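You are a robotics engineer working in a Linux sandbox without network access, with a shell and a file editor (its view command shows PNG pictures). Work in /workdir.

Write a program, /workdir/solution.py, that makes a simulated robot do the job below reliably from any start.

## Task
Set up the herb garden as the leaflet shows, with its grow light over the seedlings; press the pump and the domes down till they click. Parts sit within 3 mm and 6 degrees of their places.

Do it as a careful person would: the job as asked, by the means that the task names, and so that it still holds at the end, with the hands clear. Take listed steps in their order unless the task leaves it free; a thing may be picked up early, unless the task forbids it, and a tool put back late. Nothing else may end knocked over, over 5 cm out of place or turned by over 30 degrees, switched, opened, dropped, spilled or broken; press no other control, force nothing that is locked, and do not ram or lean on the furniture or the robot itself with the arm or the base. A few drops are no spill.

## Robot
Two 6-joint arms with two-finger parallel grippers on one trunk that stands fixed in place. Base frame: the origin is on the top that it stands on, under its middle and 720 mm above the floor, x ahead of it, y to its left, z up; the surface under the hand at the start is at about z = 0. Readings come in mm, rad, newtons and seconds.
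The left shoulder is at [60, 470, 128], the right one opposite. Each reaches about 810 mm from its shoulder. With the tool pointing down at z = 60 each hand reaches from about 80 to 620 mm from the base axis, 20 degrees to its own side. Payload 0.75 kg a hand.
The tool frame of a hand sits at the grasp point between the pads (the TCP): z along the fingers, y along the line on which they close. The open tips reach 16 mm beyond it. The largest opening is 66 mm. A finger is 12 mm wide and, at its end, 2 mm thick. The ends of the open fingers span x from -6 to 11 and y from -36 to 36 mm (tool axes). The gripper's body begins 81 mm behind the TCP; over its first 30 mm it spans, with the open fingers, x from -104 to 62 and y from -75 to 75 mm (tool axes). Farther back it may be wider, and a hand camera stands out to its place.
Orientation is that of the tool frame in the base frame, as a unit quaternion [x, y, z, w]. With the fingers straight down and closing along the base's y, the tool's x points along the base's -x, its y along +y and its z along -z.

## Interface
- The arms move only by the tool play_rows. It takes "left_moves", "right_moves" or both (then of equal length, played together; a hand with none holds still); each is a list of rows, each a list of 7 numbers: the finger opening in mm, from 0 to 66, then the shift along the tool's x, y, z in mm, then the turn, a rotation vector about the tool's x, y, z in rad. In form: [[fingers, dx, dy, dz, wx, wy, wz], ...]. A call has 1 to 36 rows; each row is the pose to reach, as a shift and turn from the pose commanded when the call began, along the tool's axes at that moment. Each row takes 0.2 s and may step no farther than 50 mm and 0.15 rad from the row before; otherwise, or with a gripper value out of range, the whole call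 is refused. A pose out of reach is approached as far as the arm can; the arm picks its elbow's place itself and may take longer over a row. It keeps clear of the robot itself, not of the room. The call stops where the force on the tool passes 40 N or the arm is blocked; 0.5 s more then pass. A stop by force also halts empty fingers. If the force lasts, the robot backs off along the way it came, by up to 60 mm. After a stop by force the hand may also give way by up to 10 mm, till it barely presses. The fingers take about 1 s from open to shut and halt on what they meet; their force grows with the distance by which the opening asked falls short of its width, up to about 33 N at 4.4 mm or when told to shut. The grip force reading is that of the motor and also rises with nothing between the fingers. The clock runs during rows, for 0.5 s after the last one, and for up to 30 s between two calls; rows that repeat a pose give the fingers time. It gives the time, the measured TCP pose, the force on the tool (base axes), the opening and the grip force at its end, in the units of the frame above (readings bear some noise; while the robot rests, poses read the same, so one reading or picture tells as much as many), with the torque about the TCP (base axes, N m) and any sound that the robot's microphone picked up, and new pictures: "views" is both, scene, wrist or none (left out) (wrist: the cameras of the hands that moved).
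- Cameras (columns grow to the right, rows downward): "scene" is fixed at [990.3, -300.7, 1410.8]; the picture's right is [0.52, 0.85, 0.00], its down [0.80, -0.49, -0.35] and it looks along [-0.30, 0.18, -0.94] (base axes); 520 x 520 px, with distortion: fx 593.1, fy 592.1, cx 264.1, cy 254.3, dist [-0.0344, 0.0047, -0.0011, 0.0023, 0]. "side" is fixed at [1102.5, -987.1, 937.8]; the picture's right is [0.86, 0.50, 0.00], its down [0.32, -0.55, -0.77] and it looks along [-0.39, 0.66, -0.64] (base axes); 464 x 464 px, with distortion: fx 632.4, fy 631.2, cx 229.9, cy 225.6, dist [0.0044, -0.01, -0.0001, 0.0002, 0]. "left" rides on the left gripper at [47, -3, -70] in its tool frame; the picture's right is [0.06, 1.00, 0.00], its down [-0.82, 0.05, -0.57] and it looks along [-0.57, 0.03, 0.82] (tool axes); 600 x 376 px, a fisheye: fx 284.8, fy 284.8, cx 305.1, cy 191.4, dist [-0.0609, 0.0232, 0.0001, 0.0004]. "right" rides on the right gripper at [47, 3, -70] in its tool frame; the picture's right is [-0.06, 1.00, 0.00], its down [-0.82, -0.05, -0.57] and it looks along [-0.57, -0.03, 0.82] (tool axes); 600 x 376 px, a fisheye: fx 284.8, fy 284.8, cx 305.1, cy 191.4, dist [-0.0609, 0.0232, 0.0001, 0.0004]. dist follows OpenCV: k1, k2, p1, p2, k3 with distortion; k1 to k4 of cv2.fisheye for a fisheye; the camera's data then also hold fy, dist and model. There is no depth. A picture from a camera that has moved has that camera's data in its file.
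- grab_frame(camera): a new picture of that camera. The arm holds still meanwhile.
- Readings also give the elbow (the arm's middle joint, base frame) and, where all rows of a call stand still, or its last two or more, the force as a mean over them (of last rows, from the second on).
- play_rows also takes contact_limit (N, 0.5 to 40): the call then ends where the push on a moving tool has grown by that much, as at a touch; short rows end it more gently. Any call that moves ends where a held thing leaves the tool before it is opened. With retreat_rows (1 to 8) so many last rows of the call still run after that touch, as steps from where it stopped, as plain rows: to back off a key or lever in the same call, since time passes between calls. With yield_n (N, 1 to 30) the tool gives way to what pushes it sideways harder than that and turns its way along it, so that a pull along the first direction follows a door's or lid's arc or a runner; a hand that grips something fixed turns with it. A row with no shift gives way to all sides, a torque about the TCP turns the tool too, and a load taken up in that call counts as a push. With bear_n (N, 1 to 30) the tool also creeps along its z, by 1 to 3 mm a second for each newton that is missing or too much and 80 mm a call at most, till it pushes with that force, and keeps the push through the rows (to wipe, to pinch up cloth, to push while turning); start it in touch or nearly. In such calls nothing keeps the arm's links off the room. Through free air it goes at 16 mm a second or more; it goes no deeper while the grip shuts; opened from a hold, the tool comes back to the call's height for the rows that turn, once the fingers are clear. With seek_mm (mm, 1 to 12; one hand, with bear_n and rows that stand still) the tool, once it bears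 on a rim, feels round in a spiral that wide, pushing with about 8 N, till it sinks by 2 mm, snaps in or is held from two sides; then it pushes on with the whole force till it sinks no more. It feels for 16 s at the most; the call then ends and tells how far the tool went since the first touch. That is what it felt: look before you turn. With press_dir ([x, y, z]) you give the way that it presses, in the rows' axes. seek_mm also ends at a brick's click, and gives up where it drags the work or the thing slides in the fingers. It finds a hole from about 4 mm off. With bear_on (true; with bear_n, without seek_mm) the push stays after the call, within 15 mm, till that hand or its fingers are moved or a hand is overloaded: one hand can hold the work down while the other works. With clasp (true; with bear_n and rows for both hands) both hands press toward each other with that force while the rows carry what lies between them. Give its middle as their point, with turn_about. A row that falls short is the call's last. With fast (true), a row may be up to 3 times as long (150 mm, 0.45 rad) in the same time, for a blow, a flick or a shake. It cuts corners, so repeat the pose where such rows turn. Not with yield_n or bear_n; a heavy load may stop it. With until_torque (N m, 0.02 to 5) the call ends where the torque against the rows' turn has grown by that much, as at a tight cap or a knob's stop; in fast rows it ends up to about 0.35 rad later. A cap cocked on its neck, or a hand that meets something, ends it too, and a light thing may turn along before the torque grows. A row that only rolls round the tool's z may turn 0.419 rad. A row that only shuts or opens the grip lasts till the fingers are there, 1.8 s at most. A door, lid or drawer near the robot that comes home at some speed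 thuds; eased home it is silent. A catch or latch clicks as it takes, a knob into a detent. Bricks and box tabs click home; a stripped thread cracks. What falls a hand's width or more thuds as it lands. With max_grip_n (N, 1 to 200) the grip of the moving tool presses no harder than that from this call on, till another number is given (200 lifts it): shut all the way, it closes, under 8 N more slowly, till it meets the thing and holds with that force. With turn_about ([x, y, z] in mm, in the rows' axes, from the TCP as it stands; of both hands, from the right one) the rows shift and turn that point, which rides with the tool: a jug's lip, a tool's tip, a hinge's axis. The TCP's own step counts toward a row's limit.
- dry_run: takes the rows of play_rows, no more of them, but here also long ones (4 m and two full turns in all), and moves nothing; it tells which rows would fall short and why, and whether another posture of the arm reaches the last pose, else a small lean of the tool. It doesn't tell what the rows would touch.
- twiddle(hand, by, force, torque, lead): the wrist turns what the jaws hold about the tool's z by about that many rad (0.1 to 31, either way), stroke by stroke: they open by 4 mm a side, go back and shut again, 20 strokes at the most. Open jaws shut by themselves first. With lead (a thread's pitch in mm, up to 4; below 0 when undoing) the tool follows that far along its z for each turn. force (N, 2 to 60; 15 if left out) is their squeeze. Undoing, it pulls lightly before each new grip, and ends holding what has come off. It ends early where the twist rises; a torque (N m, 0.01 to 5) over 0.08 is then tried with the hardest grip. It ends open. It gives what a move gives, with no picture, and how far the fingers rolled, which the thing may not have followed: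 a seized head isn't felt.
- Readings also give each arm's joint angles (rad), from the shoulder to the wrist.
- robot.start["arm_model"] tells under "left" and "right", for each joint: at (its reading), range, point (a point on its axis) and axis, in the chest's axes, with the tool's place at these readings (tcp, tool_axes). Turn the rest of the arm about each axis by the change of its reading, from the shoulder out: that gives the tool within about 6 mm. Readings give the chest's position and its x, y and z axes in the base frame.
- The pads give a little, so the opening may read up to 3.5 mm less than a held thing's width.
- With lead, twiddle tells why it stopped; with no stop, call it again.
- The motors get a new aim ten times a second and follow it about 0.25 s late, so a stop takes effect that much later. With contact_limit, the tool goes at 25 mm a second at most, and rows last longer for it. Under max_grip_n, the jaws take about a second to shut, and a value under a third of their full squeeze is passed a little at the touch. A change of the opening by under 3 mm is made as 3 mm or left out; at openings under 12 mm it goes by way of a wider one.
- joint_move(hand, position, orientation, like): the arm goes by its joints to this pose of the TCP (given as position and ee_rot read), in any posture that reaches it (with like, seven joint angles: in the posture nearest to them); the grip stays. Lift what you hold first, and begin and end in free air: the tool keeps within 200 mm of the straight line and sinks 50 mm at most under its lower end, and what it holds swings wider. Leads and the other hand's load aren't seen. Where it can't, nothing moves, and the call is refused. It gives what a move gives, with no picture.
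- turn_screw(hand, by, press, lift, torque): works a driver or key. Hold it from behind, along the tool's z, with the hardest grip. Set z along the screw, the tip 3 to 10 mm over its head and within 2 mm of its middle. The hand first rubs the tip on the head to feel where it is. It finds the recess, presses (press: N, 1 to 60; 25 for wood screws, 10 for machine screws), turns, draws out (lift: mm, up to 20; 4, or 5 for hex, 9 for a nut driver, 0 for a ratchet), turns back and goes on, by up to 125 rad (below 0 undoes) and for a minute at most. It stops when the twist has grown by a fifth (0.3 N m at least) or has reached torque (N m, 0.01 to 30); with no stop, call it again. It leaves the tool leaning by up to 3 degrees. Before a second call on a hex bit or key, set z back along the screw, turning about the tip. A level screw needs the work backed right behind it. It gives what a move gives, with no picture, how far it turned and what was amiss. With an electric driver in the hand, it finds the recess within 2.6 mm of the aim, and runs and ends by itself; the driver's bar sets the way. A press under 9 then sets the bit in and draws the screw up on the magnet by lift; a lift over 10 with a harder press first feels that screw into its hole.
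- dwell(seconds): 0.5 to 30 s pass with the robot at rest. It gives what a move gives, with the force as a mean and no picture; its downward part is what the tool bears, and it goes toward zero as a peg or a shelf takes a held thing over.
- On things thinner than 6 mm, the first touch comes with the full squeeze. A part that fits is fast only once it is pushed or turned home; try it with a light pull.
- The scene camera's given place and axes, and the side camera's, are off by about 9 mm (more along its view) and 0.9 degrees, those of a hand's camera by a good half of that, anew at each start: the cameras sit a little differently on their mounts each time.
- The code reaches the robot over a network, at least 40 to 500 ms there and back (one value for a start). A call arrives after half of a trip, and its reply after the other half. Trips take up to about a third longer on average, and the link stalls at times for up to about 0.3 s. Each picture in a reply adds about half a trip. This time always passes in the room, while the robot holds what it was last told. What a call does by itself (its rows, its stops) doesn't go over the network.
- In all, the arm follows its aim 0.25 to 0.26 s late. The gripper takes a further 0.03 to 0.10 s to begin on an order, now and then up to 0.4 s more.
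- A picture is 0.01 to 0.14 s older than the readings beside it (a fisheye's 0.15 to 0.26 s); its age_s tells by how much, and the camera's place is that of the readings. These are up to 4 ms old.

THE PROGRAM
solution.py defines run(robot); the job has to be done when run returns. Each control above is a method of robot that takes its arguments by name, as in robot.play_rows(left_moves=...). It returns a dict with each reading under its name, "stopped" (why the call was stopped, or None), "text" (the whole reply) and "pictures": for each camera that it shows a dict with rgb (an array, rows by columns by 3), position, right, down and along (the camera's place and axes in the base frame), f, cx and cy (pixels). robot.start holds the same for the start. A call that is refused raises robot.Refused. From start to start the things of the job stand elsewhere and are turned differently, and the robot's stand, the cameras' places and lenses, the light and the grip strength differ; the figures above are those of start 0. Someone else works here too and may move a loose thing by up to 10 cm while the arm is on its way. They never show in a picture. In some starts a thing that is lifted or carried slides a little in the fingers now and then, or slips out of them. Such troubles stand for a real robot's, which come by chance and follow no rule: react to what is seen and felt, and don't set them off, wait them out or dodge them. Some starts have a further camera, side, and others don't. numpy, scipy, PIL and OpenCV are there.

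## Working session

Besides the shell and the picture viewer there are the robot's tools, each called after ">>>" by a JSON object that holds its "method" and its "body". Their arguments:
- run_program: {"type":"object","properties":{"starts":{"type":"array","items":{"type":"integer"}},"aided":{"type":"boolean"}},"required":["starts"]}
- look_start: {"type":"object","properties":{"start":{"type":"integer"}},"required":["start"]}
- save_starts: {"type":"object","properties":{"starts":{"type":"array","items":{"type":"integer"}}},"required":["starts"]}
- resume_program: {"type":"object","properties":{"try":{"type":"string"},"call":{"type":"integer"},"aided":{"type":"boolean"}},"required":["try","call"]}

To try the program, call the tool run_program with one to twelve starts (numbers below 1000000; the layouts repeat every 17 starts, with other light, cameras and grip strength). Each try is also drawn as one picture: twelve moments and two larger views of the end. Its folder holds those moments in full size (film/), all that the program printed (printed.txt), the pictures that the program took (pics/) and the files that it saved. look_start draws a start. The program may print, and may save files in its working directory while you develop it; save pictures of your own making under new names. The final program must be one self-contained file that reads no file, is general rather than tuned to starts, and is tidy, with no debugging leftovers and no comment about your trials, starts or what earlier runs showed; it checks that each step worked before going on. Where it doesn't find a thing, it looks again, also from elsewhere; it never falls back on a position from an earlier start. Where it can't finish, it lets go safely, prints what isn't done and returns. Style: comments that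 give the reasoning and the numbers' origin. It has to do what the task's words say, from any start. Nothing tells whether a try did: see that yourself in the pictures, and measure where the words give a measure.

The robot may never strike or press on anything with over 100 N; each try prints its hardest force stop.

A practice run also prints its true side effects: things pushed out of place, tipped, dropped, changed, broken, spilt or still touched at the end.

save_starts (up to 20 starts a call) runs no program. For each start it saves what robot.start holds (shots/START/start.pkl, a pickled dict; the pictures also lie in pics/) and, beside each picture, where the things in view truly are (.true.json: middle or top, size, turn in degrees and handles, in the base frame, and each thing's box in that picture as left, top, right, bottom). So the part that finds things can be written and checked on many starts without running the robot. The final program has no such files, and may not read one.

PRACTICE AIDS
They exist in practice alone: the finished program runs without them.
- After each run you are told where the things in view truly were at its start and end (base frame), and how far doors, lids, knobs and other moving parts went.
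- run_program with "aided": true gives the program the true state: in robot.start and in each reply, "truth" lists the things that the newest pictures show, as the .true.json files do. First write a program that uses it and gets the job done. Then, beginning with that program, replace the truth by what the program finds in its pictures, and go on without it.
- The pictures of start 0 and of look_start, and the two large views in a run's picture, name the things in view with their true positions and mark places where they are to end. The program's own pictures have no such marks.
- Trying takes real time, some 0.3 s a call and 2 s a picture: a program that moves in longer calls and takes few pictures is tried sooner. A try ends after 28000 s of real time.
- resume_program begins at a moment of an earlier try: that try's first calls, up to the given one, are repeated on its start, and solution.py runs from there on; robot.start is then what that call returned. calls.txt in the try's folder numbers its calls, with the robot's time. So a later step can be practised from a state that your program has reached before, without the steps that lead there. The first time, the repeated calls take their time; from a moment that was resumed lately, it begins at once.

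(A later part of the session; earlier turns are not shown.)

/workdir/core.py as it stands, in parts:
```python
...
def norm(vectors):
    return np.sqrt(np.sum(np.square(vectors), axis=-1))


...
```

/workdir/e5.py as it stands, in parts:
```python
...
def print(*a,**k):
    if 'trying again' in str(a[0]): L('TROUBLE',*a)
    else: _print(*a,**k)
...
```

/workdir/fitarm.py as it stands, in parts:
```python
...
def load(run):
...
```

```bash
cd /workdir && cat src/90_job*
```

```text
# --------------------------------------------------------------------- the job

CLICKS = ("pump", "dome")
DROPPED_IN = ("pot", "seedling")        # they taper, and so find their own middle
HOVER = 6.0                             # a part is lined up this far over a mouth; closer, shadows blur its outline
# Where a part that sticks at a mouth is tried next (mm): the fits have about a millimetre of play all round.
TAPS = [np.zeros(3)] * 3 + [radius * rot_z(angle * DEG) @ X for radius, angles in ((1.2, (0, 180, 90, 270)), (2.4, (45, 225, 135, 315)))
                            for angle in angles]
TRIES = 14                              # steps and retries for one part


def only(grasp, width):
    return grasp[None], np.array([width]), np.zeros(1)


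def slacks(views):
    """How far (mm) the cameras may give way in a fit of a held part: not its own hand's, which comes first."""
    return [0.01] + [1.5] * (len(views) - 1)


class Gardener(Watcher):
    """Takes the parts one by one and puts them into the tank."""

    def __init__(self, robot):
        super().__init__(robot)
        self.seats = {}                 # where each part in the garden belongs, in the tank's frame
        self.origins = {}               # where each part last lay on the table
        self.tried = []                 # each arm and tool pose with which a part was gone for
        self.stop = None                # the held part's next stop, if that isn't the garden
        self.measured_by = None         # the arm that last measured the tank
        self.measured = None            # and the pose that it found

    # ------------------------------------------------------------ taking

    def plan(self, part, seat):
        """The arm and grasp with which to take a part, and the part's next stop; None if there is no way.
        The stop is None for the garden, else a pose with the grasp, if any, that takes the part over there."""
        grasps = grasps_of(part.kind)
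        start, end = Station(self, part, part.pose, grasps), Station(self, part, self.tank.pose @ seat, grasps, final=True)
        for side, tool in self.tried:       # the part still lies there, so a grip like that one came to nothing
            unlike = (start.tools - tool) * [1, 1, 1, 0.02]
            start.costs[SIDES.index(side)] += ramp(np.sqrt(np.square(unlike).sum((-2, -1))), 0.8, 0.3)
        legs, cost = plan_for(self, part, self.tank, start, end)
        passing = part.kind in BALANCE and cost > 2 * LEG + 1 and hand_over_for(self, part, start, end)
        if passing and passing[-1] < cost + 2:
            (side, grasp, twin), taker, frame, cost = passing
            stop = frame, (start.grasps[taker[1]], start.widths[taker[1]])
        elif legs:
            _, (side, grasp, twin), station, _ = legs[0]
            stop = None if station is end else (station.pose, None)
        else:
            return None
        return self.arms[SIDES[side]], (twins_of(part.kind)[twin] @ start.grasps[grasp], start.widths[grasp]), stop

    def grip(self, arm, part, grasp, width):
        """Measure a part, come at it, look once more and close the fingers on it."""
        planned = part.pose
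        arm.fingers(opening_for(width))
        views = self.inspect(arm, part)
        if turn_between(part.kind, planned, part.pose) > 12 * DEG:
            raise Trouble(f"the {part.kind} lies otherwise than it seemed")
        self.go(arm, joints_for(arm.side, part.pose @ grasp @ BACKED))
        if not self.refit(part, views + [self.look(arm)], FINE):
            raise Trouble(f"the {part.kind} has moved")
        arm.settle(part.pose @ grasp @ BACKED, 2)
        arm.straight(part.pose @ grasp @ pose(-3 * Z), step=8)
        arm.settle(part.pose @ grasp, 1)
        arm.width = width
        arm.fingers(0, max_grip_n=SQUEEZE[part.kind])
        if not arm.holds():
            arm.fingers(opening_for(width))
            arm.straight(arm.tool @ BACKED)
            raise Trouble(f"the fingers missed the {part.kind}")
        # The closing fingers have drawn the part to their middle.
        in_hand = inverse(arm.tool) @ part.pose
        arm.held = part
        arm.in_hand = arm.gripped = shifted(in_hand, -(in_hand @ grasp)[1, 3] * Y)

    def let_go(self, arm, opening):
        arm.held = None
        arm.fingers(opening)

    def in_hand_freedom(self, arm):
        """Between the pads a part slides, mostly downward, and turns round the line on which they close;
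        a long one also droops."""
        if not arm.holds():
            raise Trouble(f"the {arm.held.kind} has slipped out")
        tool, droop = arm.tool, 3 if arm.held.kind in BALANCE else 1
        pads = tool @ pose(CONTACT, rot_y(np.arctan2(tool[2, 0], tool[2, 2])))
        return Freedom([arm.held], pads, [droop, 2 + droop, droop, 1, 0.5, 3], tool @ arm.gripped)

    def follow_slip(self, arm, views, moves):
        """The light can slide and turn between the pads by more than a fit seeks, and its post has edges enough for a fit to
        catch on a wrong one. So fits are also begun after each of these moves; one that is borne out clearly better is kept."""
        part, merits, frames = arm.held, [], []
        if part.kind != "light":
            return
        for move in (np.eye(4), *moves):
            part.pose = move @ arm.tool @ arm.in_hand
            fit([self.in_hand_freedom(arm)], views, self.scenery, FINE, slacks(views))
            merits.append(part.support - 0.07 * bool(merits))
            frames.append(part.pose)
        if np.argmax(merits):
            arm.in_hand = arm.gripped = inverse(arm.tool) @ frames[np.argmax(merits)]
        part.pose = arm.tool @ arm.in_hand

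    def own_view(self, arm):
        """A picture from the hand that holds a part."""
        view = self.look(arm)
        self.follow_slip(arm, [view], [pose(-drop * Z) for drop in (5, 10, 15, 20)])
        return view

    def check_hold(self, arm):
        """See how the part sits in the hand."""
        view = self.own_view(arm)
        fit([self.in_hand_freedom(arm)], [view], self.scenery, COARSE[1:], 0.01)
        arm.in_hand = inverse(arm.tool) @ arm.held.pose

    def twin_for(self, arm, frame, final=False):
        """The twin in which the held part, as it really sits in the hand, can be brought to a pose; or None."""
        entry = Station(self, arm.held, frame, only(inverse(arm.in_hand), arm.width), final).choose(arm.side)
        return entry and twins_of(arm.held.kind)[entry[2]]

    def hand_over(self, giver, frame, grasp, width):
        part, taker = giver.held, self.other(giver)
        self.go(giver, joints_for(giver.side, frame @ inverse(giver.in_hand)))
        self.check_hold(giver)
        self.grip(taker, part, grasp, width)
        self.stop = None
        self.let_go(giver, opening_for(giver.width))
        giver.straight(giver.tool @ BACKED)
        self.park(giver)
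        self.check_hold(taker)

    def places_for(self, arm, wished):
        """Poses on the table for the held part: the wished ones, where it lay, then any."""
        yield from [*wished, *self.origins.get(arm.held, ())]
        for anywhere in (False, True):
            yield from (spot.pose for spot in spots_for(self, arm.held, self.tank, only(inverse(arm.in_hand), arm.width), anywhere))

    def set_down(self, arm, *wished, gaps=(0, 12)):
        """Put the held part on the table; with a gap under it if the fingers would be in the way. Tells whether there was a place."""
        for gap, frame in ((gap, frame) for gap in gaps for frame in self.places_for(arm, wished)):
            twin = self.twin_for(arm, shifted(frame, gap * Z))
            if twin is not None:
                break
        else:
            return False
        frame = shifted(frame, gap * Z) @ twin
        self.go(arm, joints_for(arm.side, shifted(frame, LIFT * Z) @ inverse(arm.in_hand)))
        self.check_hold(arm)
        goal = frame @ inverse(arm.in_hand)
        arm.settle(shifted(goal, (BOARD + 4) * Z), 2)
        arm.lower(shifted(goal, -7 * Z), 4)
        arm.relax()
        self.let_go(arm, opening_for(arm.width))
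        arm.straight(arm.tool @ BACKED)
        return True

    def draw_tank(self):
        """Drag the open tank by a wall toward the arms, back the way that it was moved; by less than the 5 cm
        that would put it out of place. Tells whether there was a way."""
        tank, grasps = self.tank, grasps_of("tank")
        back = (self.first_place - tank.centre) * [1, 1, 0]
        goal = shifted(tank.pose, 44 * (unit(back) if back[0] < -20 else -X))
        legs, _ = cheapest(Station(self, tank, tank.pose, grasps), [], Station(self, tank, goal, grasps))
        skin = apply(goal, tank.shape.skin)
        if not legs or any(thing.distance(skin, 10).min() < 3 for thing in self.things if thing not in self.garden):
            return False
        side, grasp, _ = legs[0][1]
        arm, self.measured_by = self.arms[SIDES[side]], None
        self.park(self.other(arm))
        self.grip(arm, tank, grasps[0][grasp], grasps[1][grasp])
        try:
            arm.straight(shifted(arm.tool, (goal - tank.pose)[:3, 3] * [1, 1, 0]), step=4, free=False)
            arm.relax()
        finally:
            self.let_go(arm, opening_for(arm.width))
            for part in self.garden[1:]:
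                part.pose = tank.pose @ self.seats[part]
        arm.straight(arm.tool @ BACKED)
        self.measure_garden(arm)
        return True

    def nudge(self, part):
        """Push a part that no hand can close on toward more room, and look where it has got to."""
        for arm in sorted(self.arms.values(), key=lambda arm: norm(SHOULDER[arm.side] - part.centre)):
            self.measure_garden(arm)
            self.park(self.other(arm))
            self.inspect(arm, part)
            stroke = stroke_for(self, arm.side, part, self.tank)
            if stroke:
                break
        else:
            return
        begin, end = stroke
        arm.fingers(0, max_grip_n=5)
        try:
            self.go(arm, joints_for(arm.side, begin @ BACKED))
            arm.settle(begin @ BACKED, 1.5)
            arm.straight(begin, step=6, free=False)
            arm.straight(end, step=3, free=False)
            arm.straight(end @ BACKED, free=False)
            part.pose = shifted(part.pose, (end - begin)[:3, 3])
            self.park(arm)
        finally:
            self.measured_by = None
        arm.fingers(OPEN)
        self.find_again(part)

    # --------------------------------------------------------- putting in

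    def measure_garden(self, arm):
        if self.measured_by is not arm:
            self.measured_by = None
            self.park(self.other(arm))
            self.inspect(arm, self.tank)
            self.measured_by, self.measured = arm, self.tank.pose

    def host(self, kind, seat):
        """The pot onto which a dome goes."""
        pots = [thing for thing in self.garden if thing.kind == "pot" and kind == "dome"]
        return min(pots, key=lambda pot: norm(self.seats[pot][:3, 3] - seat[:3, 3]), default=None)

    def target(self, kind, seat):
        """The pose for a part in the base frame. A dome's follows its pot, which has some play in the deck."""
        frame, host = self.tank.pose @ seat, self.host(kind, seat)
        if host:
            frame[:2, 3] = apply(host.pose, 50 * Z)[:2]
        return frame

    def tool_at(self, arm, seat, height, offset=0):
        """The tool's pose that has the held part so high over its seat."""
        return shifted(self.target(arm.held.kind, seat), height * Z + offset) @ inverse(arm.in_hand)

    def height(self, arm, seat):
        """How high the held part's foot is over its seat, at its highest corner."""
        return local(self.target(arm.held.kind, seat), apply(arm.held.pose, arm.held.foot))[:, 2].max()

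    def reached(self, arm, seat, stands):
        """The height after a touch. A long part turns in the fingers rather than hold the hand up, so it is looked at."""
        if arm.held.kind in BALANCE:
            self.sight(arm, seat, stands, COARSE[1:])
        return self.height(arm, seat)

    def sight(self, arm, seat, stands, reaches=FINE, least=0.2):
        """Measure the held part and the garden in the same pictures. The hand's own camera can't tell
        distances along its view, so the other hand's camera looks from the side, at each of its stands."""
        part, host, watcher = arm.held, self.host(arm.held.kind, seat), self.other(arm)

        def adjust_to(views):
            freedoms = [Freedom(self.garden, pose(apply(self.tank.pose, RIM * Z)), [0.2, 0.2, 0.5, 1.5, 1.5, 0.8], self.measured),
                        self.in_hand_freedom(arm)]
            if host:
                freedoms.append(Freedom([host], host.pose @ pose(45 * Z), [0.5, 0.5, 0.01, 0.7, 0.7, 0.5], self.tank.pose @ self.seats[host]))
            fit(freedoms, views, self.scenery, reaches, slacks(views))
            arm.in_hand = inverse(arm.tool) @ part.pose

        views = [self.own_view(arm)]
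        adjust_to(views)
        verdicts = [verdict(self.tank, least)]
        for stand in sorted(stands, key=lambda q: np.abs(q - watcher.q).max()):
            if np.abs(stand - watcher.q).max() > 0.05:
                self.go(watcher, stand)
            # The two arms disagree by some millimetres, so first the other camera is put where its picture says.
            side = self.look(watcher)
            side.pose, = fit([Freedom(self.garden + [part], part.pose, [0.01] * 6)], [side], self.scenery, COARSE[:5], 4)
            verdicts.append(verdict(self.tank, least))
            if verdicts[-1] is not False:
                views.append(side)
        if False in verdicts and True not in verdicts:
            self.measured_by = None
            raise Trouble("the tank has moved")
        if len(views) > 1:
            pads = self.in_hand_freedom(arm).pivot
            self.follow_slip(arm, views, [pads @ pose(axes=rot_y(angle * DEG)) @ inverse(pads) for angle in (-2, 2, -4, 4, -6, 6)])
            adjust_to(views)

    def watch(self, arm, seat):
        """Postures from which the other hand's camera sees the held part meet its place. A long part gets two,
        since its own hand's camera sees little of that."""
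        part, watcher, mouth = arm.held, self.other(arm), MOUTHS[arm.held.kind][-1]
        tools = [self.tool_at(arm, seat, share * CLEAR[part.kind]) for share in (0, 0.5, 1)]
        ghosts = [Thing("unknown", tool @ arm.in_hand, part.shape) for tool in tools]
        ghosts += [Thing("unknown", piece.pose, piece.shape) for tool in (tools[0], tools[0] @ BACKED, tools[2])
                   for piece in arm_pieces(arm.side, joints_for(arm.side, tool), parting(part.kind, arm.width)) if not np.isnan(piece.pose).any()]
        points = apply(shifted(self.target(part.kind, seat), (mouth + 3) * Z), part.foot)
        steep = 0.5 if points[:, 2].max() < self.table + RIM else 0.8 if part.kind == "light" else 1.0
        stands, earlier = [], [types.SimpleNamespace(place=(tools[0] @ arm.camera)[:3, 3])]
        with self.keeping_off(ghosts):
            for _ in range(2 if part.kind in BALANCE else 1):
                if self.take_stand(watcher, part, points, 150 + 60 * (part.kind == "deck"), earlier, steep):
                    stands.append(watcher.q)
                    earlier.append(types.SimpleNamespace(place=(watcher.tool @ watcher.camera)[:3, 3]))
        return stands

    def line_up(self, arm, seat, stands, height, offset=0):
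        """Hold the part so high over its seat; look again after any large correction."""
        for _ in range(3):
            self.sight(arm, seat, stands)
            miss = norm((arm.held.pose[:3, 3] - self.target(arm.held.kind, seat)[:3, 3] - offset)[:2])
            arm.settle(self.tool_at(arm, seat, height, offset), 0.9)
            if miss < 3:
                return

    def add_to_garden(self, part, seat):
        part.pose = self.target(part.kind, seat)
        self.garden.append(part)
        self.seats[part] = seat

    def insert(self, arm, seat):
        """Put the held part into its place and let it go."""
        part, kind = arm.held, arm.held.kind
        self.measure_garden(arm)
        twin = self.twin_for(arm, self.target(kind, seat), final=True)
        if twin is None:
            raise Misfit(f"the {kind} can't go in as it is held")
        seat = seat @ twin
        # A first look is taken from over the whole garden, in case that has been moved.
        top = max(thing.corners[:, 2].max() for thing in self.garden) - self.target(kind, seat)[2, 3]
        self.go(arm, raised(arm.side, joints_for(arm.side, self.tool_at(arm, seat, CLEAR[kind])), max(0, top + 15 - CLEAR[kind])))
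        stands = self.watch(arm, seat)
        self.sight(arm, seat, stands, COARSE[1:], 0.35)
        self.go(arm, joints_for(arm.side, self.tool_at(arm, seat, CLEAR[kind])))
        clear = self.tool_at(arm, seat, CLEAR[kind])[2, 3]
        try:
            self.line_up(arm, seat, stands, CLEAR[kind] if kind == "dome" else MOUTHS[kind][0] + HOVER)
            if kind in DROPPED_IN:
                arm.lower(self.tool_at(arm, seat, lift_for(kind, inverse(arm.in_hand), arm.width) or -3), 12)
            else:
                for mouth in MOUTHS[kind]:
                    self.enter(arm, seat, stands, mouth)
            arm.relax()
            self.let_go(arm, parting(kind, arm.width))
            self.add_to_garden(part, seat)
        finally:
            if kind == "light" and not arm.held:        # its bar is over the fingers
                arm.straight(arm.tool @ BACKED, step=9)
            else:
                arm.rise(clear - arm.tool[2, 3])
        self.park(self.other(arm))

    def enter(self, arm, seat, stands, mouth):
        """Feel for a mouth with the held part, and after the last one take it all the way home."""
        kind, clicks = arm.held.kind, arm.clicks
        # Aimed so much too deep, a part that misses the mouth bears on the rim with about 3 N.
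        depth = 5 if kind == "deck" else 7
        for offset in TAPS:
            arm.straight(self.tool_at(arm, seat, mouth + HOVER, offset), step=6, free=False)
            self.line_up(arm, seat, stands, mouth + HOVER, offset)
            arm.straight(self.tool_at(arm, seat, mouth - depth, offset), step=4, free=False)
            if self.reached(arm, seat, stands) < mouth - 2 and (mouth != MOUTHS[kind][-1] or self.press_home(arm, seat, stands, offset, clicks)):
                return
        raise Misfit(f"the {kind} won't go in")

    def press_home(self, arm, seat, stands, offset, clicks):
        """Lower the held part till it bears, and push it straight down, harder and harder, till it clicks or,
        if it has no catch, is at the bottom. Tells whether it is."""
        kind = arm.held.kind

        def home():
            return arm.clicks > clicks if kind in CLICKS else self.reached(arm, seat, stands) < 3

        # The catches take up to 25 N, and the joints' friction up to 8 N more.
        for force in (7, 12, 16, 20, 24, 27, 30, 33, 33) if kind in CLICKS else (5, 8, 8):
            if force < 11 and self.height(arm, seat) > 0:
                arm.lower(self.tool_at(arm, seat, -4, offset), 10)
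            done = home()
            if done or kind == "deck" or (kind in CLICKS and self.height(arm, seat) > 6):
                break
            # The robot's own limit of 40 N, friction included, may end a push.
            with contextlib.suppress(Stopped):
                arm.push(joints_for(arm.side, self.tool_at(arm, seat, self.height(arm, seat), offset)), arm.held.pose[:3, 3], -force * Z)
        else:
            done = home()
        arm.relax()
        return done

    def offset(self, part):
        """How far a part, as last measured, lies off its seat. The light leans in its socket, so its foot counts."""
        point = part.middle * (part.kind != "light")
        return apply(part.pose, point) - apply(self.tank.pose @ self.seats[part], point)

    def sits(self, part):
        """Whether a part is down on its seat within the task's 3 mm and 6 degrees. Sideways a seat leaves under 2 mm
        of play, less than a faint outline can be measured to; so there only a plain miss counts."""
        offset = self.offset(part)
        return norm(offset[:2]) < 6 and -5 < offset[2] < 3 and turn_between(part.kind, part.pose, self.tank.pose @ self.seats[part]) < 6 * DEG

    def confirm(self, arm, part):
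        """Measure a part that was let go; if it doesn't sit in its place, it counts as loose again."""
        views, points = [], some_points(part)
        points = points[points[:, 2] > self.table + (DECK_TOP if len(self.garden) > 4 else 0)]
        for _ in range(2):
            views = self.study(arm, part, points, 140 + 0.5 * part.radius, 2, views)
            fit([Freedom(self.garden, pose(apply(self.tank.pose, RIM * Z)), [0.3, 0.3, 2, 3, 3, 2]),
                 Freedom([part], pose(part.centre), [3, 3, 3, 2, 2, 3])], views, self.scenery, COARSE[1:])
            self.measured_by, self.measured = arm, self.tank.pose
            if verdict(part) is not False and self.sits(part):
                # It rests level on its seat, so only where it lies within its play is worth keeping.
                part.pose = shifted(self.tank.pose @ self.seats[part], np.clip(self.offset(part), -1.2, 1.2) * [1, 1, 0])
                return
        self.garden.remove(part)
        if verdict(part) is False:
            self.find_again(part)
        raise Trouble(f"the {part.kind} doesn't sit in its place")

    # ------------------------------------------------------------ the whole

    def take(self, kind, seat, begun):
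        """Pick up a loose part of a kind; one that was begun with comes first."""
        loose = [thing for thing in self.things if thing.kind == kind and thing not in self.garden]
        # A part that lies needs a slanting hand at the tank, for which there is more room early on.
        loose.sort(key=lambda thing: (thing is not begun, thing.pose[2, 2] > 0.9, norm(thing.centre - self.tank.centre)))
        for part in loose:
            plan = self.plan(part, seat)
            if plan:
                return part, *plan
        # Beyond x = 500 a hand may not reach the tank's floor.
        if not (len(self.garden) < 4 and self.tank.centre[0] > 500 and self.draw_tank()):
            self.nudge(loose[0])
        raise Trouble(f"no way to take a {kind}")

    def lift(self, arm, part, grasp):
        # The hand that is to put the part in measures the garden while it is still empty.
        if not self.stop or self.stop[1]:
            self.measure_garden(self.other(arm) if self.stop else arm)
        self.park(self.other(arm))
        self.tried.append((arm.side, part.pose @ grasp[0]))
        self.grip(arm, part, *grasp)
        if (np.abs(local(self.tank.pose, part.centre)[:2]) > [150, 70]).any():
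            self.origins[part] = [part.pose]
        arm.rise(LIFT)
        self.check_hold(arm)

    def recover(self, part, seat, afresh):
        """After a step has failed: find a part that has slipped out; to begin afresh, set down one that hasn't."""
        arm = self.holder(part)
        if arm is None:
            return
        arm.relax()
        if arm.holds():
            if afresh:
                self.park(self.other(arm))
                self.set_down(arm)
            return
        self.let_go(arm, arm.width)
        if norm((part.pose - self.target(part.kind, seat))[:2, 3]) > 20:
            self.find_again(part)
        else:       # it may have fallen into its place; if it has a catch, it is taken again to be pressed home
            self.add_to_garden(part, seat)
            self.confirm(arm, part)
            if part.kind in CLICKS:
                self.garden.remove(part)

    def install(self, kind, seat):
        """Bring a part to a seat, by way of the table or the other hand if need be."""
        part, troubles = None, []
        for _ in range(TRIES):
            try:
                if troubles and part:
                    self.recover(part, seat, len(troubles) > 1 or isinstance(troubles[-1], Misfit))
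                    if part in self.garden:
                        return
                if not (part and self.holder(part)):
                    troubles = []
                    part, arm, grasp, self.stop = self.take(kind, seat, part)
                    self.lift(arm, part, grasp)
                if self.stop and not self.stop[1]:
                    if not self.set_down(self.holder(part), self.stop[0]):
                        raise Trouble(f"no place to set the {kind} down")
                    continue
                if self.stop:
                    self.hand_over(self.holder(part), self.stop[0], *self.stop[1])
                arm = self.holder(part)
                self.insert(arm, seat)
                self.confirm(arm, part)
                return
            except Lost:
                raise
            except MISHAPS as trouble:
                print(f"{trouble}; trying again")
                troubles.append(trouble)
        raise Trouble(f"the {kind} could not be put in")

    def work(self):
        """The leaflet's steps, in their order."""
        self.survey()
        for kind, place in (("float", TUBE), ("pump", 0 * X), ("deck", 0 * X)):
            self.install(kind, pose(place + LEVEL[kind] * Z))
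        for kind in ("pot", "seedling", "dome"):
            # The hole furthest from the parts comes first, so that no part is carried over another.
            supply = np.mean([thing.centre for thing in self.things if thing.kind == kind], 0)
            for x in sorted(HOLES, key=lambda x: -norm(apply(self.tank.pose, x * X) - supply)):
                self.install(kind, pose(x * X + LEVEL[kind] * Z))
        self.install("light", pose(SOCKET + LEVEL["light"] * Z))

    def withdraw(self):
        """Set down whatever is still held, and take the hands clear."""
        for arm in self.arms.values():
            with contextlib.suppress(*MISHAPS):
                if arm.held and arm.holds():
                    self.set_down(arm, gaps=(0, 12, 40, 80))
        for arm in self.arms.values():
            with contextlib.suppress(*MISHAPS):
                self.park(arm)

    def undone(self):
        """The parts that are not in the garden."""
        counts = {kind: STOCK[kind] - sum(part.kind == kind for part in self.garden) for kind in LEVEL}
        return [f"{count} x {kind}" for kind, count in counts.items() if count]


def run(robot):
    gardener = Gardener(robot)
    try:
        gardener.work()
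    except MISHAPS as trouble:
        print("Stopped:", trouble)
    gardener.withdraw()
    print("Not put in: " + ", ".join(gardener.undone()) if gardener.undone() else "The herb garden is set up.")
```

```bash
cd /workdir && mkdir -p ends && cat > ends/024.txt <<'E'
2014 tank 469 93 94; float 494 211; deck 468 106 94; pot 469 107; seed 472 37; pot 472 38; seed 462 175; pot 463 175; seed 469 107; light 470 78 94; pump 468 107 94; dome 472 38; dome 469 107; dome 463 175
2015 tank 462 -26 86; float 503 89; deck 463 -11 86; pot 466 58; seed 463 -11; pot 458 -80; seed 456 -79; pot 462 -10; seed 467 58; light 461 -41 86; pump 463 -12 -93; dome 458 -80; dome 462 -10; dome 466 58
2016 tank 510 67 95; float 534 186; deck 509 80 95; pot 503 148; seed 514 13; pot 509 80; seed 508 80; pot 515 14; seed 503 149; light 512 52 95; pump 509 81 95; dome 515 14; dome 509 80; dome 503 148
2017 tank 499 19 96; float 521 138; deck 498 32 96; pot 490 100; seed 503 -36; pot 503 -35; seed 497 31; pot 498 32; seed 490 101; light 501 4 96; pump 498 33 -84; dome 498 32; dome 503 -35; dome 490 100
2018 tank 463 -21 93; float 490 97; deck 461 -6 93; pot 466 -75; seed 462 -6; pot 462 -5; seed 467 -75; pot 455 62; seed 455 61; light 464 -36 93; pump 462 -7 -87; dome 466 -75; dome 455 62; dome 462 -5
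2019 tank 497 36 93; float 525 155; deck 496 51 93; pot 491 120; seed 497 -16; pot 496 52; seed 492 120; pot 498 -16; seed 497 52; light 498 22 93; pump 496 50 93; dome 498 -16; dome 496 52; dome 491 120
2020 tank 491 68 92; float 520 186; deck 491 82 92; pot 492 14; seed 490 13; pot 488 150; seed 492 83; pot 491 83; seed 488 149; light 492 53 92; pump 491 82 -88; dome 492 14; dome 491 83; dome 488 150
E
cat > ends.py <<'E'
import sys, numpy as np
for f in sys.argv[1:]:
  for line in open(f):
    s, rest = line.split(' ',1)
    P=[(w.split()[0], np.array([float(v) for v in w.split()[1:]])) for w in rest.split(';')]
    g=lambda k:[v for n,v in P if n==k]
    t=g('tank')[0]; a=np.radians(t[2]); u=np.array([np.cos(a),np.sin(a)]); v=np.array([-u[1],u[0]])
    c=t[:2]+14*u
    loc=lambda p:np.array([(p[:2]-c)@u,(p[:2]-c)@v])
    holes=[np.array([x,0.]) for x in(-68,0,68)]
    off=lambda p:min((loc(p)-h for h in holes),key=np.linalg.norm)
    out=[f"deck {off(g('deck')[0]).round(1)} pump {off(g('pump')[0]).round(1)} float {loc(g('float')[0]).round(1)} light {loc(g('light')[0]).round(1)}"]
    for k in('pot','seed','dome'):
        out.append(k+' '+' '.join(f"{off(p).round(1)}={np.linalg.norm(off(p)):.1f}" for p in sorted(g(k),key=lambda p:loc(p)[0])))
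    print(s,'\n   '.join(out))
E
python3 ends.py ends/024.txt; python3 - <<'E'
import json
J=json.load(open('/workdir/shots/0/pics/000_scene.true.json'))
print(J.keys())
for t in J['things'][:4]: print(t)
for k in J:
    if k!='things': print(k,J[k])
E
ls start0/pics; cat start0/pics/000_scene.json | head -c 1500
```

```text
2014 deck [-1.   0.1] pump [0. 0.] float [102.  -33.2] light [-29.   0.]
   pot [-1.1  0.8]=1.4 [-0. -1.]=1.0 [0.2 0.3]=0.3
   seed [-2.1  0.9]=2.3 [-0. -1.]=1.0 [0.3 1.3]=1.3
   dome [-1.1  0.8]=1.4 [-0. -1.]=1.0 [0.2 0.3]=0.3
2015 deck [1. 0.] pump [ 0. -0.] float [103.6 -32.9] light [-29.  -0.]
   pot [-0.1  0.2]=0.3 [2.  1.1]=2.3 [2.1 1.9]=2.8
   seed [0.7 2.3]=2.4 [1. 0.]=1.0 [2.1 0.9]=2.3
   dome [-0.1  0.2]=0.3 [2.  1.1]=2.3 [2.1 1.9]=2.8
2016 deck [-1.  -0.1] pump [ 0.  -0.2] float [102.5 -34.3] light [-29.1  -0.7]
   pot [ 0.8 -0.4]=0.8 [-1.  -0.1]=1.0 [-0.7 -0.1]=0.7
   seed [-0.1  0.7]=0.7 [-0.9  0.9]=1.2 [ 0.3 -0.2]=0.3
   dome [ 0.8 -0.4]=0.8 [-1.  -0.1]=1.0 [-0.7 -0.1]=0.7
2017 deck [-1.  -0.4] pump [ 0.  -0.5] float [102.  -34.3] light [-29.1  -0.4]
   pot [-0.1  1.7]=1.7 [-1.  -0.4]=1.0 [-0.5  0.5]=0.7
   seed [-1.1  1.8]=2.1 [-1.9  0.7]=2.0 [0.5 0.4]=0.6
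   dome [-0.1  1.7]=1.7 [-1.  -0.4]=1.0 [-0.5  0.5]=0.7
2018 deck [1.1 1.2] pump [0.  0.3] float [102.4 -33.1] light [-29.   -0.2]
   pot [-0.1 -0.2]=0.2 [2.  0.2]=2.0 [1.3 3.6]=3.9
   seed [-0.1 -1.2]=1.2 [1.  0.2]=1.1 [0.3 3.7]=3.7
   dome [-0.1 -0.2]=0.2 [2.  0.2]=2.0 [1.3 3.6]=3.9
2019 deck [1.  0.2] pump [0.  0.3] float [103.4 -34.2] light [-28.   -0.3]
   pot [2.  1.7]=2.7 [2.  0.2]=2.0 [2.2 1.6]=2.7
   seed [2.1 2.7]=3.4 [ 2.  -0.8]=2.1 [2.1 0.6]=2.2
   dome [2.  1.7]=2.7 [2.  0.2]=2.0 [2.2 1.6]=2.7
2020 deck [-0.  -0.5] pump [-0.  -0.5] float [102.9 -33.1] light [-29.   -0.5]
   pot [-0.   0.9]=0.9 [ 1.  -0.5]=1.1 [0.1 0.1]=0.1
   seed [-0.9  2.9]=3.1 [ 1.  -1.5]=1.8 [-0.9  0.2]=1.0
   dome [-0.   0.9]=0.9 [ 1.  -0.5]=1.1 [0.1 0.1]=0.1
dict_keys(['time_s', 'things'])
{'name': 'herb garden tank', 'centre': [465.0, -40.0, 43.0], 'size': [278.0, 115.0, 85.0], 'yaw': 94.0, 'tilt': 0, 'foot_top_z': [0.0, 85.0], 'box': [192, 183, 300, 282]}
{'name': 'level float', 'centre': [570.0, -290.0, 61.0], 'size': [21.0, 21.0, 105.0], 'yaw': 90.0, 'tilt': 0, 'foot_top_z': [8.0, 113.0], 'box': [168, 311, 180, 328]}
{'name': 'garden deck', 'centre': [387.0, -341.0, 26.0], 'size': [241.0, 107.0, 22.0], 'yaw': 90.0, 'tilt': 0, 'foot_top_z': [15.0, 37.0], 'box': [70, 232, 176, 314]}
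{'name': 'net pot', 'centre': [498.0, -330.0, 36.0], 'size': [56.0, 53.0, 55.0], 'yaw': -78.0, 'tilt': 0, 'foot_top_z': [8.0, 63.0], 'box': [133, 291, 156, 315]}
time_s 0.0
000_left.json
000_left.png
000_right.json
000_right.png
000_scene.json
000_scene.png
000_side.json
000_side.png
{"position": [990.3, -300.7, 1410.8], "right": [0.5192, 0.8547, 0.0], "down": [0.7996, -0.4857, -0.3532], "along": [-0.3019, 0.1834, -0.9355], "f": 593.1, "cx": 264.1, "cy": 254.3, "fy": 592.1, "dist": [-0.0344, 0.0047, -0.0011, 0.0023, 0], "model": "radial", "age_s": 0.036}
```

View /workdir/start0/pics/000_scene.png

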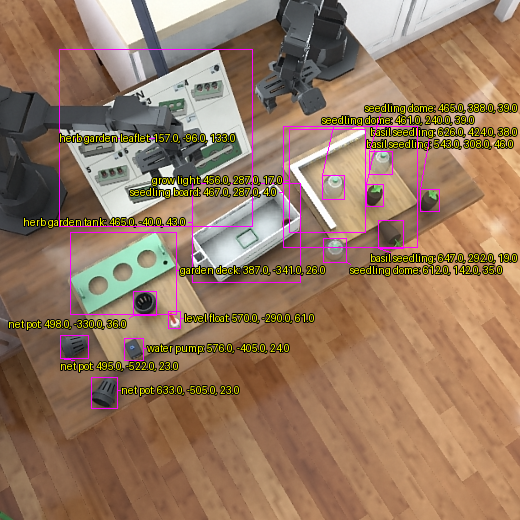

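```bash
cd /workdir; cat src/40_arm*; cat e5.py; cat rp.py
```

```text
# -------------------------------------------------------------------- arms
# A joint is a spring with dry friction: it trails a moving command by a fixed angle, and inside
# that band it creeps toward the command. So each command leads its joint by the band, and comes
# back to the middle at the end. The bands and the sag are measured on this arm, in degrees.

BAND = np.array([0.12, 1.15, 0.45, 0.12, 0.25, 0.1]) * DEG
CREEP_ROWS = np.array([25, 100, 7, 10, 7, 15])                  # the creep's time constants, in rows
STIFFNESS = np.array([160.0, 240, 290, 60, 140, 16]) * 1000     # N mm / rad
OPEN = 66.0


def sag(q):
    """How far the arm's weight holds the joints off their command."""
    reach = UPPER_LENGTH * np.sin(q[1] + CRANK) + FOREARM * np.sin(q[1] + q[2])
    return np.array([0, 0.004 * (reach - 115), 0.45, 0, 0.03, 0]) * DEG


def line(start, goal, shift, angle=None):
    """Poses on the straight line after start, up to the goal, in steps of at most this shift and angle."""
    twist = twist_to(start, goal)
    count = int(np.ceil(max(norm(twist[3:]) / shift, norm(twist[:3]) / (angle or shift / 300), 1e-9)))
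    return np.array([twisted(start, twist * k / count) for k in range(1, count + 1)])


def arm_pieces(side, q, opening):
    """An arm's hand and links as things."""
    tool, points, axes = chain(side, q)
    links = [(points[0], unit(points[2] - points[0])), (points[2], axes[3])]
    return [Thing("hand", tool, hand_shape(round(opening)))] + [
        Thing("link", pose(start, np.c_[np.cross(axes[1], along), axes[1], along]), LINK) for start, along in links]


class Arm:
    """One arm. Its joints (q) and poses are the true ones, as far as it is calibrated."""

    def __init__(self, robot, side):
        self.robot, self.side = robot, side
        self.errors = np.zeros(12)
        self.cast = np.zeros(2)
        self.asked = OPEN
        self.held = None               # the thing in the hand, its pose in the tool's frame and its width
        self.in_hand = None
        self.gripped = None            # its pose in the tool's frame when the fingers closed
        self.width = 0.0
        self.clicks = 0                # how many were heard while this arm moved
        self.note(robot.start)
        self.mount = inverse(self.tool) @ View(side, robot.start["pictures"][side]).pose
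        self.command = self.reading - sag(self.reading)

    def note(self, reply):
        axes = Rotation.from_quat(reply[self.side + "_ee_rot"]).as_matrix()
        mirror = -1 if self.side == "left" else 1
        angles = np.delete(reply[self.side + "_joint angles"], 2) * [mirror, 1, 1, mirror, 1, mirror]
        # Pose and joint angles each bear their own noise, so their mean is the better reading.
        from_pose = joints_for(self.side, pose(reply[self.side + "_position"], axes))
        self.reading = np.where(np.abs(from_pose - angles) < DEG, (from_pose + angles) / 2, angles)
        self.opening = reply[self.side + "_width"]
        self.reply = reply
        if self.held:
            self.held.pose = self.tool @ self.in_hand

    @property
    def q(self):
        return self.reading + self.errors[:6]

    @property
    def tool(self):
        return forward(self.side, self.q)

    @property
    def camera(self):
        """The camera's pose in the tool's frame."""
        return twisted(self.mount, self.errors[6:])

    def pieces(self):
        return arm_pieces(self.side, self.q, self.opening)

    def locate(self, view):
        tool = forward(self.side, view.q + self.errors[:6])
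        view.pose, view.cover[0].pose, view.cast = tool @ self.camera, tool, self.cast

    def send(self, commands, **options):
        """Play these joint commands as rows, within the limits for a row and for a call."""
        if np.isnan(commands).any():
            raise Unreachable("a place is out of the arm's reach")
        poses = [forward(self.side, self.command)]
        for command in commands:
            poses += list(line(poses[-1], forward(self.side, command), 48, 0.144))
        self.command = commands[-1]
        for first in range(1, len(poses), 36):
            rows = [[float(value) for value in (self.asked, *row[:3, 3], *turn_of(row[:3, :3]))]
                    for row in inverse(poses[first - 1]) @ poses[first:first + 36]]
            try:
                self.note(self.robot.play_rows(**{self.side + "_moves": rows}, **options))
                stopped = self.reply["stopped"]
                self.clicks += bool(re.search("heard:.*(snap|click)", self.reply["text"]))
            except self.robot.Refused as refusal:
                stopped = f"a move was refused: {refusal}"
            if stopped:
                self.command = self.reading - sag(self.reading)
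                raise Stopped(stopped)

    def follow(self, path, free=True):
        """Go through these joint angles, one for each row. In free air, what the arm then misses its
        goal by is a load or a slip in the books of its command, and is allowed for from then on."""
        for part in np.array_split(np.asarray(path) - self.errors[:6], 1 + len(path) // 27):
            rest = part - np.array([sag(q) for q in part])
            speed = np.diff(np.vstack([self.reading, part]), axis=0)
            lead = np.clip(speed * CREEP_ROWS * len(part) / (len(part) + 1.5), -BAND, BAND)
            self.send([*(rest + lead), rest[-1] + lead[-1], rest[-1]])
            if free:
                miss = norm(twist_to(forward(self.side, self.reading), forward(self.side, part[-1]))[3:])
                self.command = self.command + (self.reading - part[-1]) * 3 / max(miss, 5)

    def straight(self, goal, step=12, free=True):
        path = joints_for(self.side, line(self.tool, goal, step))
        if np.isnan(path).any() or (path[:, 2] < CRANK + 0.12).any():
            raise Unreachable("a place is out of the arm's reach")
        self.follow(path, free)

    def rise(self, height):
        """Go up; straight, as far as the arm reaches."""
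        try:
            self.straight(shifted(self.tool, height * Z), step=9)
        except Unreachable:
            self.follow(np.linspace(self.q, raised(self.side, self.q, height), int(abs(height) / 9) + 2)[1:])

    def settle(self, goal, within):
        """Move to a pose and correct what the move left over. By chance each move lands some 0.7 mm aside and
        2 to 3 mm high or low, so the next one may well be worse; that is why less and less is asked."""
        for allowed in within * np.array([1, 1, 1, 1.3, 1.7, 2.2]):
            twist = twist_to(self.tool, goal)
            if norm(twist[3:] * [1, 1, 0.4]) < allowed and norm(twist[:3]) < allowed / 120:
                return
            self.straight(goal, step=9)
        if norm(twist_to(self.tool, goal)[3:]) > 6:
            raise Trouble("something is in the hand's way")

    def lower(self, goal, stage):
        """Go down to a pose by stages; stop, and tell so, where something holds the hand up. The arm
        gives about 2 mm a newton, so it then bears down with a few newtons."""
        for stop in line(self.tool, goal, stage):
            self.straight(stop, step=5, free=False)
            if self.tool[2, 3] - stop[2, 3] > 4:
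                return False
        return True

    def push(self, q, point, force):
        """Stay at a posture and push with a force (a vector) at a point. Each joint's spring is wound up
        by its share of the force; a command that merely lies deeper would also shove sideways."""
        _, points, axes = chain(self.side, q)
        reading = q - self.errors[:6]
        self.send([reading - sag(reading) + np.sum(axes * np.cross(point - points, force), 1) / STIFFNESS] * 4)

    def relax(self):
        """Stop bearing on anything, so that the hand doesn't jump when the fingers open."""
        self.send([self.reading - sag(self.reading)] * 2)

    def fingers(self, opening, **options):
        """Open or shut the fingers, and wait till they rest."""
        self.asked = float(np.clip(opening, 0, OPEN))
        for _ in range(4):
            before = self.opening
            self.send([self.command] * 2, **options)
            if min(abs(self.opening - before), abs(self.opening - self.asked) - 1) < 0.5:
                return

    def holds(self):
        """Whether the fingers stand as wide as what they should hold; the pads give up to 3.5 mm."""
        return self.width - min(5.5, 0.8 * self.width) < self.opening < self.width + 4
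import copy, json, re
STATE=dict(calls=0,n=0,depth=0,t=0.0)
RESUME=None   # path of a checkpoint
STOP_AFTER=99

LENIENT=()
class Spy:
    def __init__(s,robot): s.r=robot; s.start=robot.start; s.Refused=robot.Refused; s.truth={}
    def _done(s,rep):
        STATE['calls']+=1; STATE['t']=rep.get('time_s',STATE['t'])
        if rep.get('truth'): s.truth=rep['truth']
        return rep
    def grab_frame(s,**k): return s._done(s.r.grab_frame(**k))
    def play_rows(s,**k):
        rep=s._done(s.r.play_rows(**k))
        extra=[l for l in rep['text'].split('\n') if not re.match(r'(time_s|left_|right_|chest|(left|right) joints allow)',l) and l.strip() and 'stops so far' not in l]
        if extra or rep['stopped']: L('  REPLY',rep['stopped'],extra)
        return rep
def L(*a): log('%4d %4.0f'%(STATE['calls'],STATE['t']),' '*STATE['depth']+' '.join(map(str,a)))
def brief(a):
    if isinstance(a,Arm): return a.side[0].upper()
    if isinstance(a,Thing): return '%s%s'%(a.kind,a.centre.round(1))
    if isinstance(a,np.ndarray): return str(a[:3,3].round(1)) if a.shape==(4,4) else str(a.round(1)) if a.size<7 else '..'
    if isinstance(a,View): return 'v%d'%a.n
    if isinstance(a,(list,tuple)): return '['+' '.join(map(brief,a))+']'
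    if isinstance(a,(float,np.floating)): return '%.2f'%a
    return str(a) if isinstance(a,(int,str,bool,np.bool_,Exception,type(None))) else '?'
def traced(cls,name,after=None,enter=True):
    f=getattr(cls,name)
    def g(self,*a,**k):
        if enter: L(name,*map(brief,a))
        STATE['depth']+=1
        try: r=f(self,*a,**k)
        except Exception as e: L('!!',name,repr(e)); raise
        finally: STATE['depth']-=1
        if after: L('='+name,after(self,r,*a))
        return r
    setattr(cls,name,g)
def light_view(v):
    d={k:x for k,x in v.__dict__.items() if k not in('cache','rgb','cover')}
    d['cover']=[(c.kind,c.pose,getattr(c.shape,'key',None),id(c.original)) for c in v.cover]
    return d
_hs=hand_shape
def hand_shape(o,whole=True):
    s=_hs(o,whole); s.key=(o,whole); return s
_fit=fit
def fit(freedoms,views,scenery,reaches,slack=0.7):
    things=list({t:0 for f in freedoms for t in f.things}); before={t:t.pose for t in things+scenery}
    r=_fit(freedoms,views,scenery,reaches,slack)
    if STATE.get('quiet'): return r
    STATE['n']+=1
    with open('fits.pkl','ab') as f:
        pickle.dump(dict(n=STATE['n'],calls=STATE['calls'],views=[light_view(v) for v in views],things={id(t):(t.kind,p,t.pose) for t,p in before.items()},scenery=[id(t) for t in scenery],
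            freedoms=[([id(t) for t in fr.things],fr.pivot,fr.spread) for fr in freedoms],reaches=reaches,slack=slack,cams=r,truth=STATE['spy'].truth),f)
    heads=list({fr.things[0]:0 for fr in freedoms})
    L('fit#%d'%STATE['n'],[v.n for v in views],' | '.join('%s %.2f%s d%s r%s'%(t.kind,t.support,np.round(t.supports,1),(t.centre-apply(before[t],t.middle)).round(1),(twist_to(before[t],t.pose)[:3]/DEG).round(1)) for t in heads))
    return r
_search=search
def search(kind,volume,scenery,last=None):
    STATE['quiet']=True
    try: t=_search(kind,volume,scenery,last)
    finally: STATE['quiet']=False
    L('search',kind,t and '%s %.2f up %.2f'%(t.centre.round(),t.support,t.pose[2,2])); return t
_look=Watcher.look
def look(self,arm):
    v=_look(self,arm); v.n=STATE['calls']; os.makedirs('v',exist_ok=True); cv2.imwrite('v/%d.png'%v.n,v.rgb[...,::-1]); return v
Watcher.look=look
def off(G,part,seat):
    F=inverse(G.tank.pose@seat)@part.pose
    return 'off %s tilt %s'%(F[:3,3].round(1),(turn_of(F[:3,:3])/DEG).round(1))
def tru(G,kind):
    T=[t for t in (STATE['spy'].truth if STATE.get('spy') else []) if isinstance(t,dict)]
    tank=[t for t in T if 'tank' in t['name']]
    if not tank: return ''
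    F=pose(np.r_[tank[0]['centre'][:2],0],rot_z(np.arctan2(G.tank.pose[1,0],G.tank.pose[0,0])))@pose(13.8*X)
    key={'seedling':'basil','light':'grow light'}.get(kind,kind)
    return 'TRUE '+' '.join('%s z%s t%s'%(local(F,t['centre'])[:2].round(),t['foot_top_z'],t['tilt']) for t in T if key in t['name'] and (np.abs(local(F,t['centre'])[:2])<[150,60]).all())
for n in 'survey find_again lift set_down hand_over insert recover draw_tank nudge'.split(): traced(Gardener,n)
traced(Gardener,'grip',lambda G,r,arm,part,g,w:'opening %.1f lean %.0f camup %.1f at %s'%(arm.opening,angle_between(arm.tool[:3,2],-Z)/DEG,arm.tool[2,0],apply(g,CONTACT).round()),False)
traced(Gardener,'plan',lambda G,r,*a:brief(r),False)
traced(Gardener,'watch',lambda G,r,*a:len(r),False)
traced(Gardener,'sight',lambda G,r,arm,seat,*w:off(G,arm.held,seat)+' w %.1f slip %s'%(arm.opening,(arm.tool[:3,:3]@(arm.in_hand-arm.gripped)[:3,3]).round(1)),False)
traced(Gardener,'enter',None)
traced(Gardener,'press_home',lambda G,r,arm,seat,*a:'%s h %.1f'%(r,G.height(arm,seat)),False)
traced(Gardener,'reached',lambda G,r,*a:'%.1f'%r,False)
traced(Gardener,'sits',lambda G,r,part:'%s %s %s'%(r,off(G,part,G.seats[part]),tru(G,part.kind)),False)
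_straight=Arm.straight
def straight(A,goal,step=12,free=True):
    _straight(A,goal,step,free)
    if step==4: L('tap',(A.tool[:3,3]-goal[:3,3]).round(1))
Arm.straight=straight
traced(Arm,'lower',lambda A,r,goal,st:'%s %s'%(r,(A.tool[:3,3]-goal[:3,3]).round(1)),False)
traced(Arm,'push',lambda A,r,q,p,f:'%s %s F%s'%(f[2],(A.tool[:3,3]).round(1),A.reply[A.side+'_ft_force']),False)
_follow=Arm.follow
def follow(A,path,free=True):
    a=(A.reading,A.command); _follow(A,path,free)
    with open('moves.pkl','ab') as f: pickle.dump((STATE['calls'],A.side,A.held and A.held.kind,free,len(path),*a,np.asarray(path)[-1]-A.errors[:6],A.reading),f)
Arm.follow=follow
_install=Gardener.install
def install(self,kind,seat):
    k=STATE['step']=STATE.get('step',0)+1
    if k<STATE.get('skip',0): return
    if k>STOP_AFTER: raise Trouble('dev stop')
    r=self.robot; self.robot=None; keep=[(a,a.reply) for a in self.arms.values()]
    for a in self.arms.values(): a.robot=None; a.reply={}
    with open('cp%d.pkl'%k,'wb') as f: Pk(f).dump(dict(G={n:x for n,x in self.__dict__.items() if n!='survey'},calls=STATE['calls'],step=k))
    self.robot=r
    for a,rep in keep: a.robot=r; a.reply=rep
    L('######## step',k,kind,'cpu %.0f'%time.process_time()); t0=STATE['t']
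    try: _install(self,kind,seat); STATE.setdefault('res',[]).append('%s %.0f'%(kind[:4],STATE['t']-t0))
    except Trouble as e:
        STATE.setdefault('res',[]).append('%s FAIL'%kind[:4])
        if k<4 or isinstance(e,Lost): raise
        for a in self.arms.values():
            if a.held: self.set_down(a)
Gardener.install=install
_sits=Gardener.sits
Gardener.sits=lambda G,part:_sits(G,part) or (part.kind in LENIENT and norm(part.centre-apply(G.tank.pose@G.seats[part],part.middle))<9)
_print=print
def print(*a,**k):
    if 'trying again' in str(a[0]): L('TROUBLE',*a)
    else: _print(*a,**k)
class Pk(pickle.Pickler):
    def reducer_override(s,o): return (eval,(o.__name__,)) if isinstance(o,type) and o.__name__ in('Thing','Shape','Arm','View') else NotImplemented
def run(robot):
    tm=watchdog(5400); spy=STATE['spy']=Spy(robot)
    try:
        if RESUME and robot.start['time_s']>5:
            C=pickle.load(open(RESUME,'rb')); G=Gardener.__new__(Gardener); G.__dict__.update(C['G']); G.robot=spy
            for t in G.things:
                if t.kind in SHAPES: t.shape=SHAPES[t.kind]
            for a in G.arms.values(): a.robot=spy; a.note(robot.start); a.command=a.reading-sag(a.reading); a.asked=a.opening
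            G.__dict__.setdefault('tried',[]); G.__dict__.setdefault('first_place',G.tank.centre)
            STATE.update(calls=C['calls'],skip=C['step']); G.survey=lambda:None
        else: G=Gardener(spy)
        G.work(); G.withdraw(); print('DONE',G.undone())
    except Exception as e:
        log(traceback.format_exc()); print('END',repr(e)[:100])
    L('cpu',time.process_time()); print(STATE.get('res'))
    tm.cancel()
"""replay helpers for fits.pkl"""
from dv import *
def fits(run):
    out={}
    with open(f'/workdir/runs/{run}/fits.pkl','rb') as f:
        while True:
            try: d=pickle.load(f); out[d['n']]=d; d['run']=run
            except (EOFError,pickle.UnpicklingError): break
    return out
def scene(d,after=True):
    TH={i:Thing(k,b if after else a) for i,(k,a,b) in d['things'].items()}
    V=[]
    for vd in d['views']:
        v=View.__new__(View); v.__dict__.update({k:x for k,x in vd.items() if k!='cover'}); v.cache={}
        v.rgb=cv2.imread(f"/workdir/runs/{d['run']}/v/{v.n}.png")[...,::-1].copy()
        v.cover=[Thing(k,p,hand_shape(*key) if key else LINK if k=='link' else None,TH.get(i)) for k,p,key,i in vd['cover']]
        V.append(v)
    S=[TH[i] for i in d['scenery']]
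    FR=[]
    for ids,piv,sp in d['freedoms']:
        f=Freedom([TH[i] for i in ids],piv,[1]*6); f.spread=sp; FR.append(f)
    return V,S,FR
def show(d,after=True,scale=1.5,cams=True,box=None):
    V,S,FR=scene(d,after); ims=[]
    for v,c in zip(V,d['cams']):
        if after and cams: v.pose=c
        im=cv2.resize(bgr(v),None,fx=scale,fy=scale,interpolation=cv2.INTER_CUBIC)
        for t in {t for f in FR for t in f.things}:
            p,_,_,al=contour(t.shape,t.pose,v,screens(t,v,S))
            for u,a in zip((v.project(p)+.5)*scale-.5,al): cv2.circle(im,tuple(np.round(u*16).astype(int)),14,(255,0,255) if a else (0,0,255),-1,cv2.LINE_AA,4)
        if box: im=im[int(box[1]*scale):int(box[3]*scale),int(box[0]*scale):int(box[2]*scale)].copy()
        cv2.putText(im,'#%d v%d'%(d['n'],v.n),(4,16),0,.5,(0,255,255)); ims.append(im)
    return ims
import json,glob
def checkpoint(run,k):
    C=pickle.load(open(f'/workdir/runs/{run}/cp{k}.pkl','rb')); G=Gardener.__new__(Gardener); G.__dict__.update(C['G'])
    for t in G.things:
        if t.kind in SHAPES: t.shape=SHAPES[t.kind]
    return G
def recorded(run,G,lo,hi,opening=66):
    V=[]
    ns=sorted(int(f[:-4]) for f in os.listdir(f'/workdir/runs/{run}/v')); fs=[f for f in sorted(glob.glob(f'/workdir/runs/{run}/pics/*.json'),key=lambda f:int(os.path.basename(f).split('_')[0])) if '/000_' not in f]
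    for n,f in zip(ns,fs):
        side=os.path.basename(f)[:-5].split('_')[1]
        if lo<=int(n)<=hi:
            assert np.abs(cv2.imread(f[:-4]+'png').astype(int)-cv2.imread(f'/workdir/runs/{run}/v/{n}.png')).mean()<3
            p=json.load(open(f)); p['rgb']=cv2.imread(f[:-4]+'png')[...,::-1].copy(); v=View(side,p); A=G.arms[side]; v.n=int(n)
            v.q=joints_for(side,v.pose@inverse(A.mount)); v.cover=[Thing('fingers',np.eye(4),hand_shape(opening,False))]; A.locate(v); V.append(v)
    return V
```

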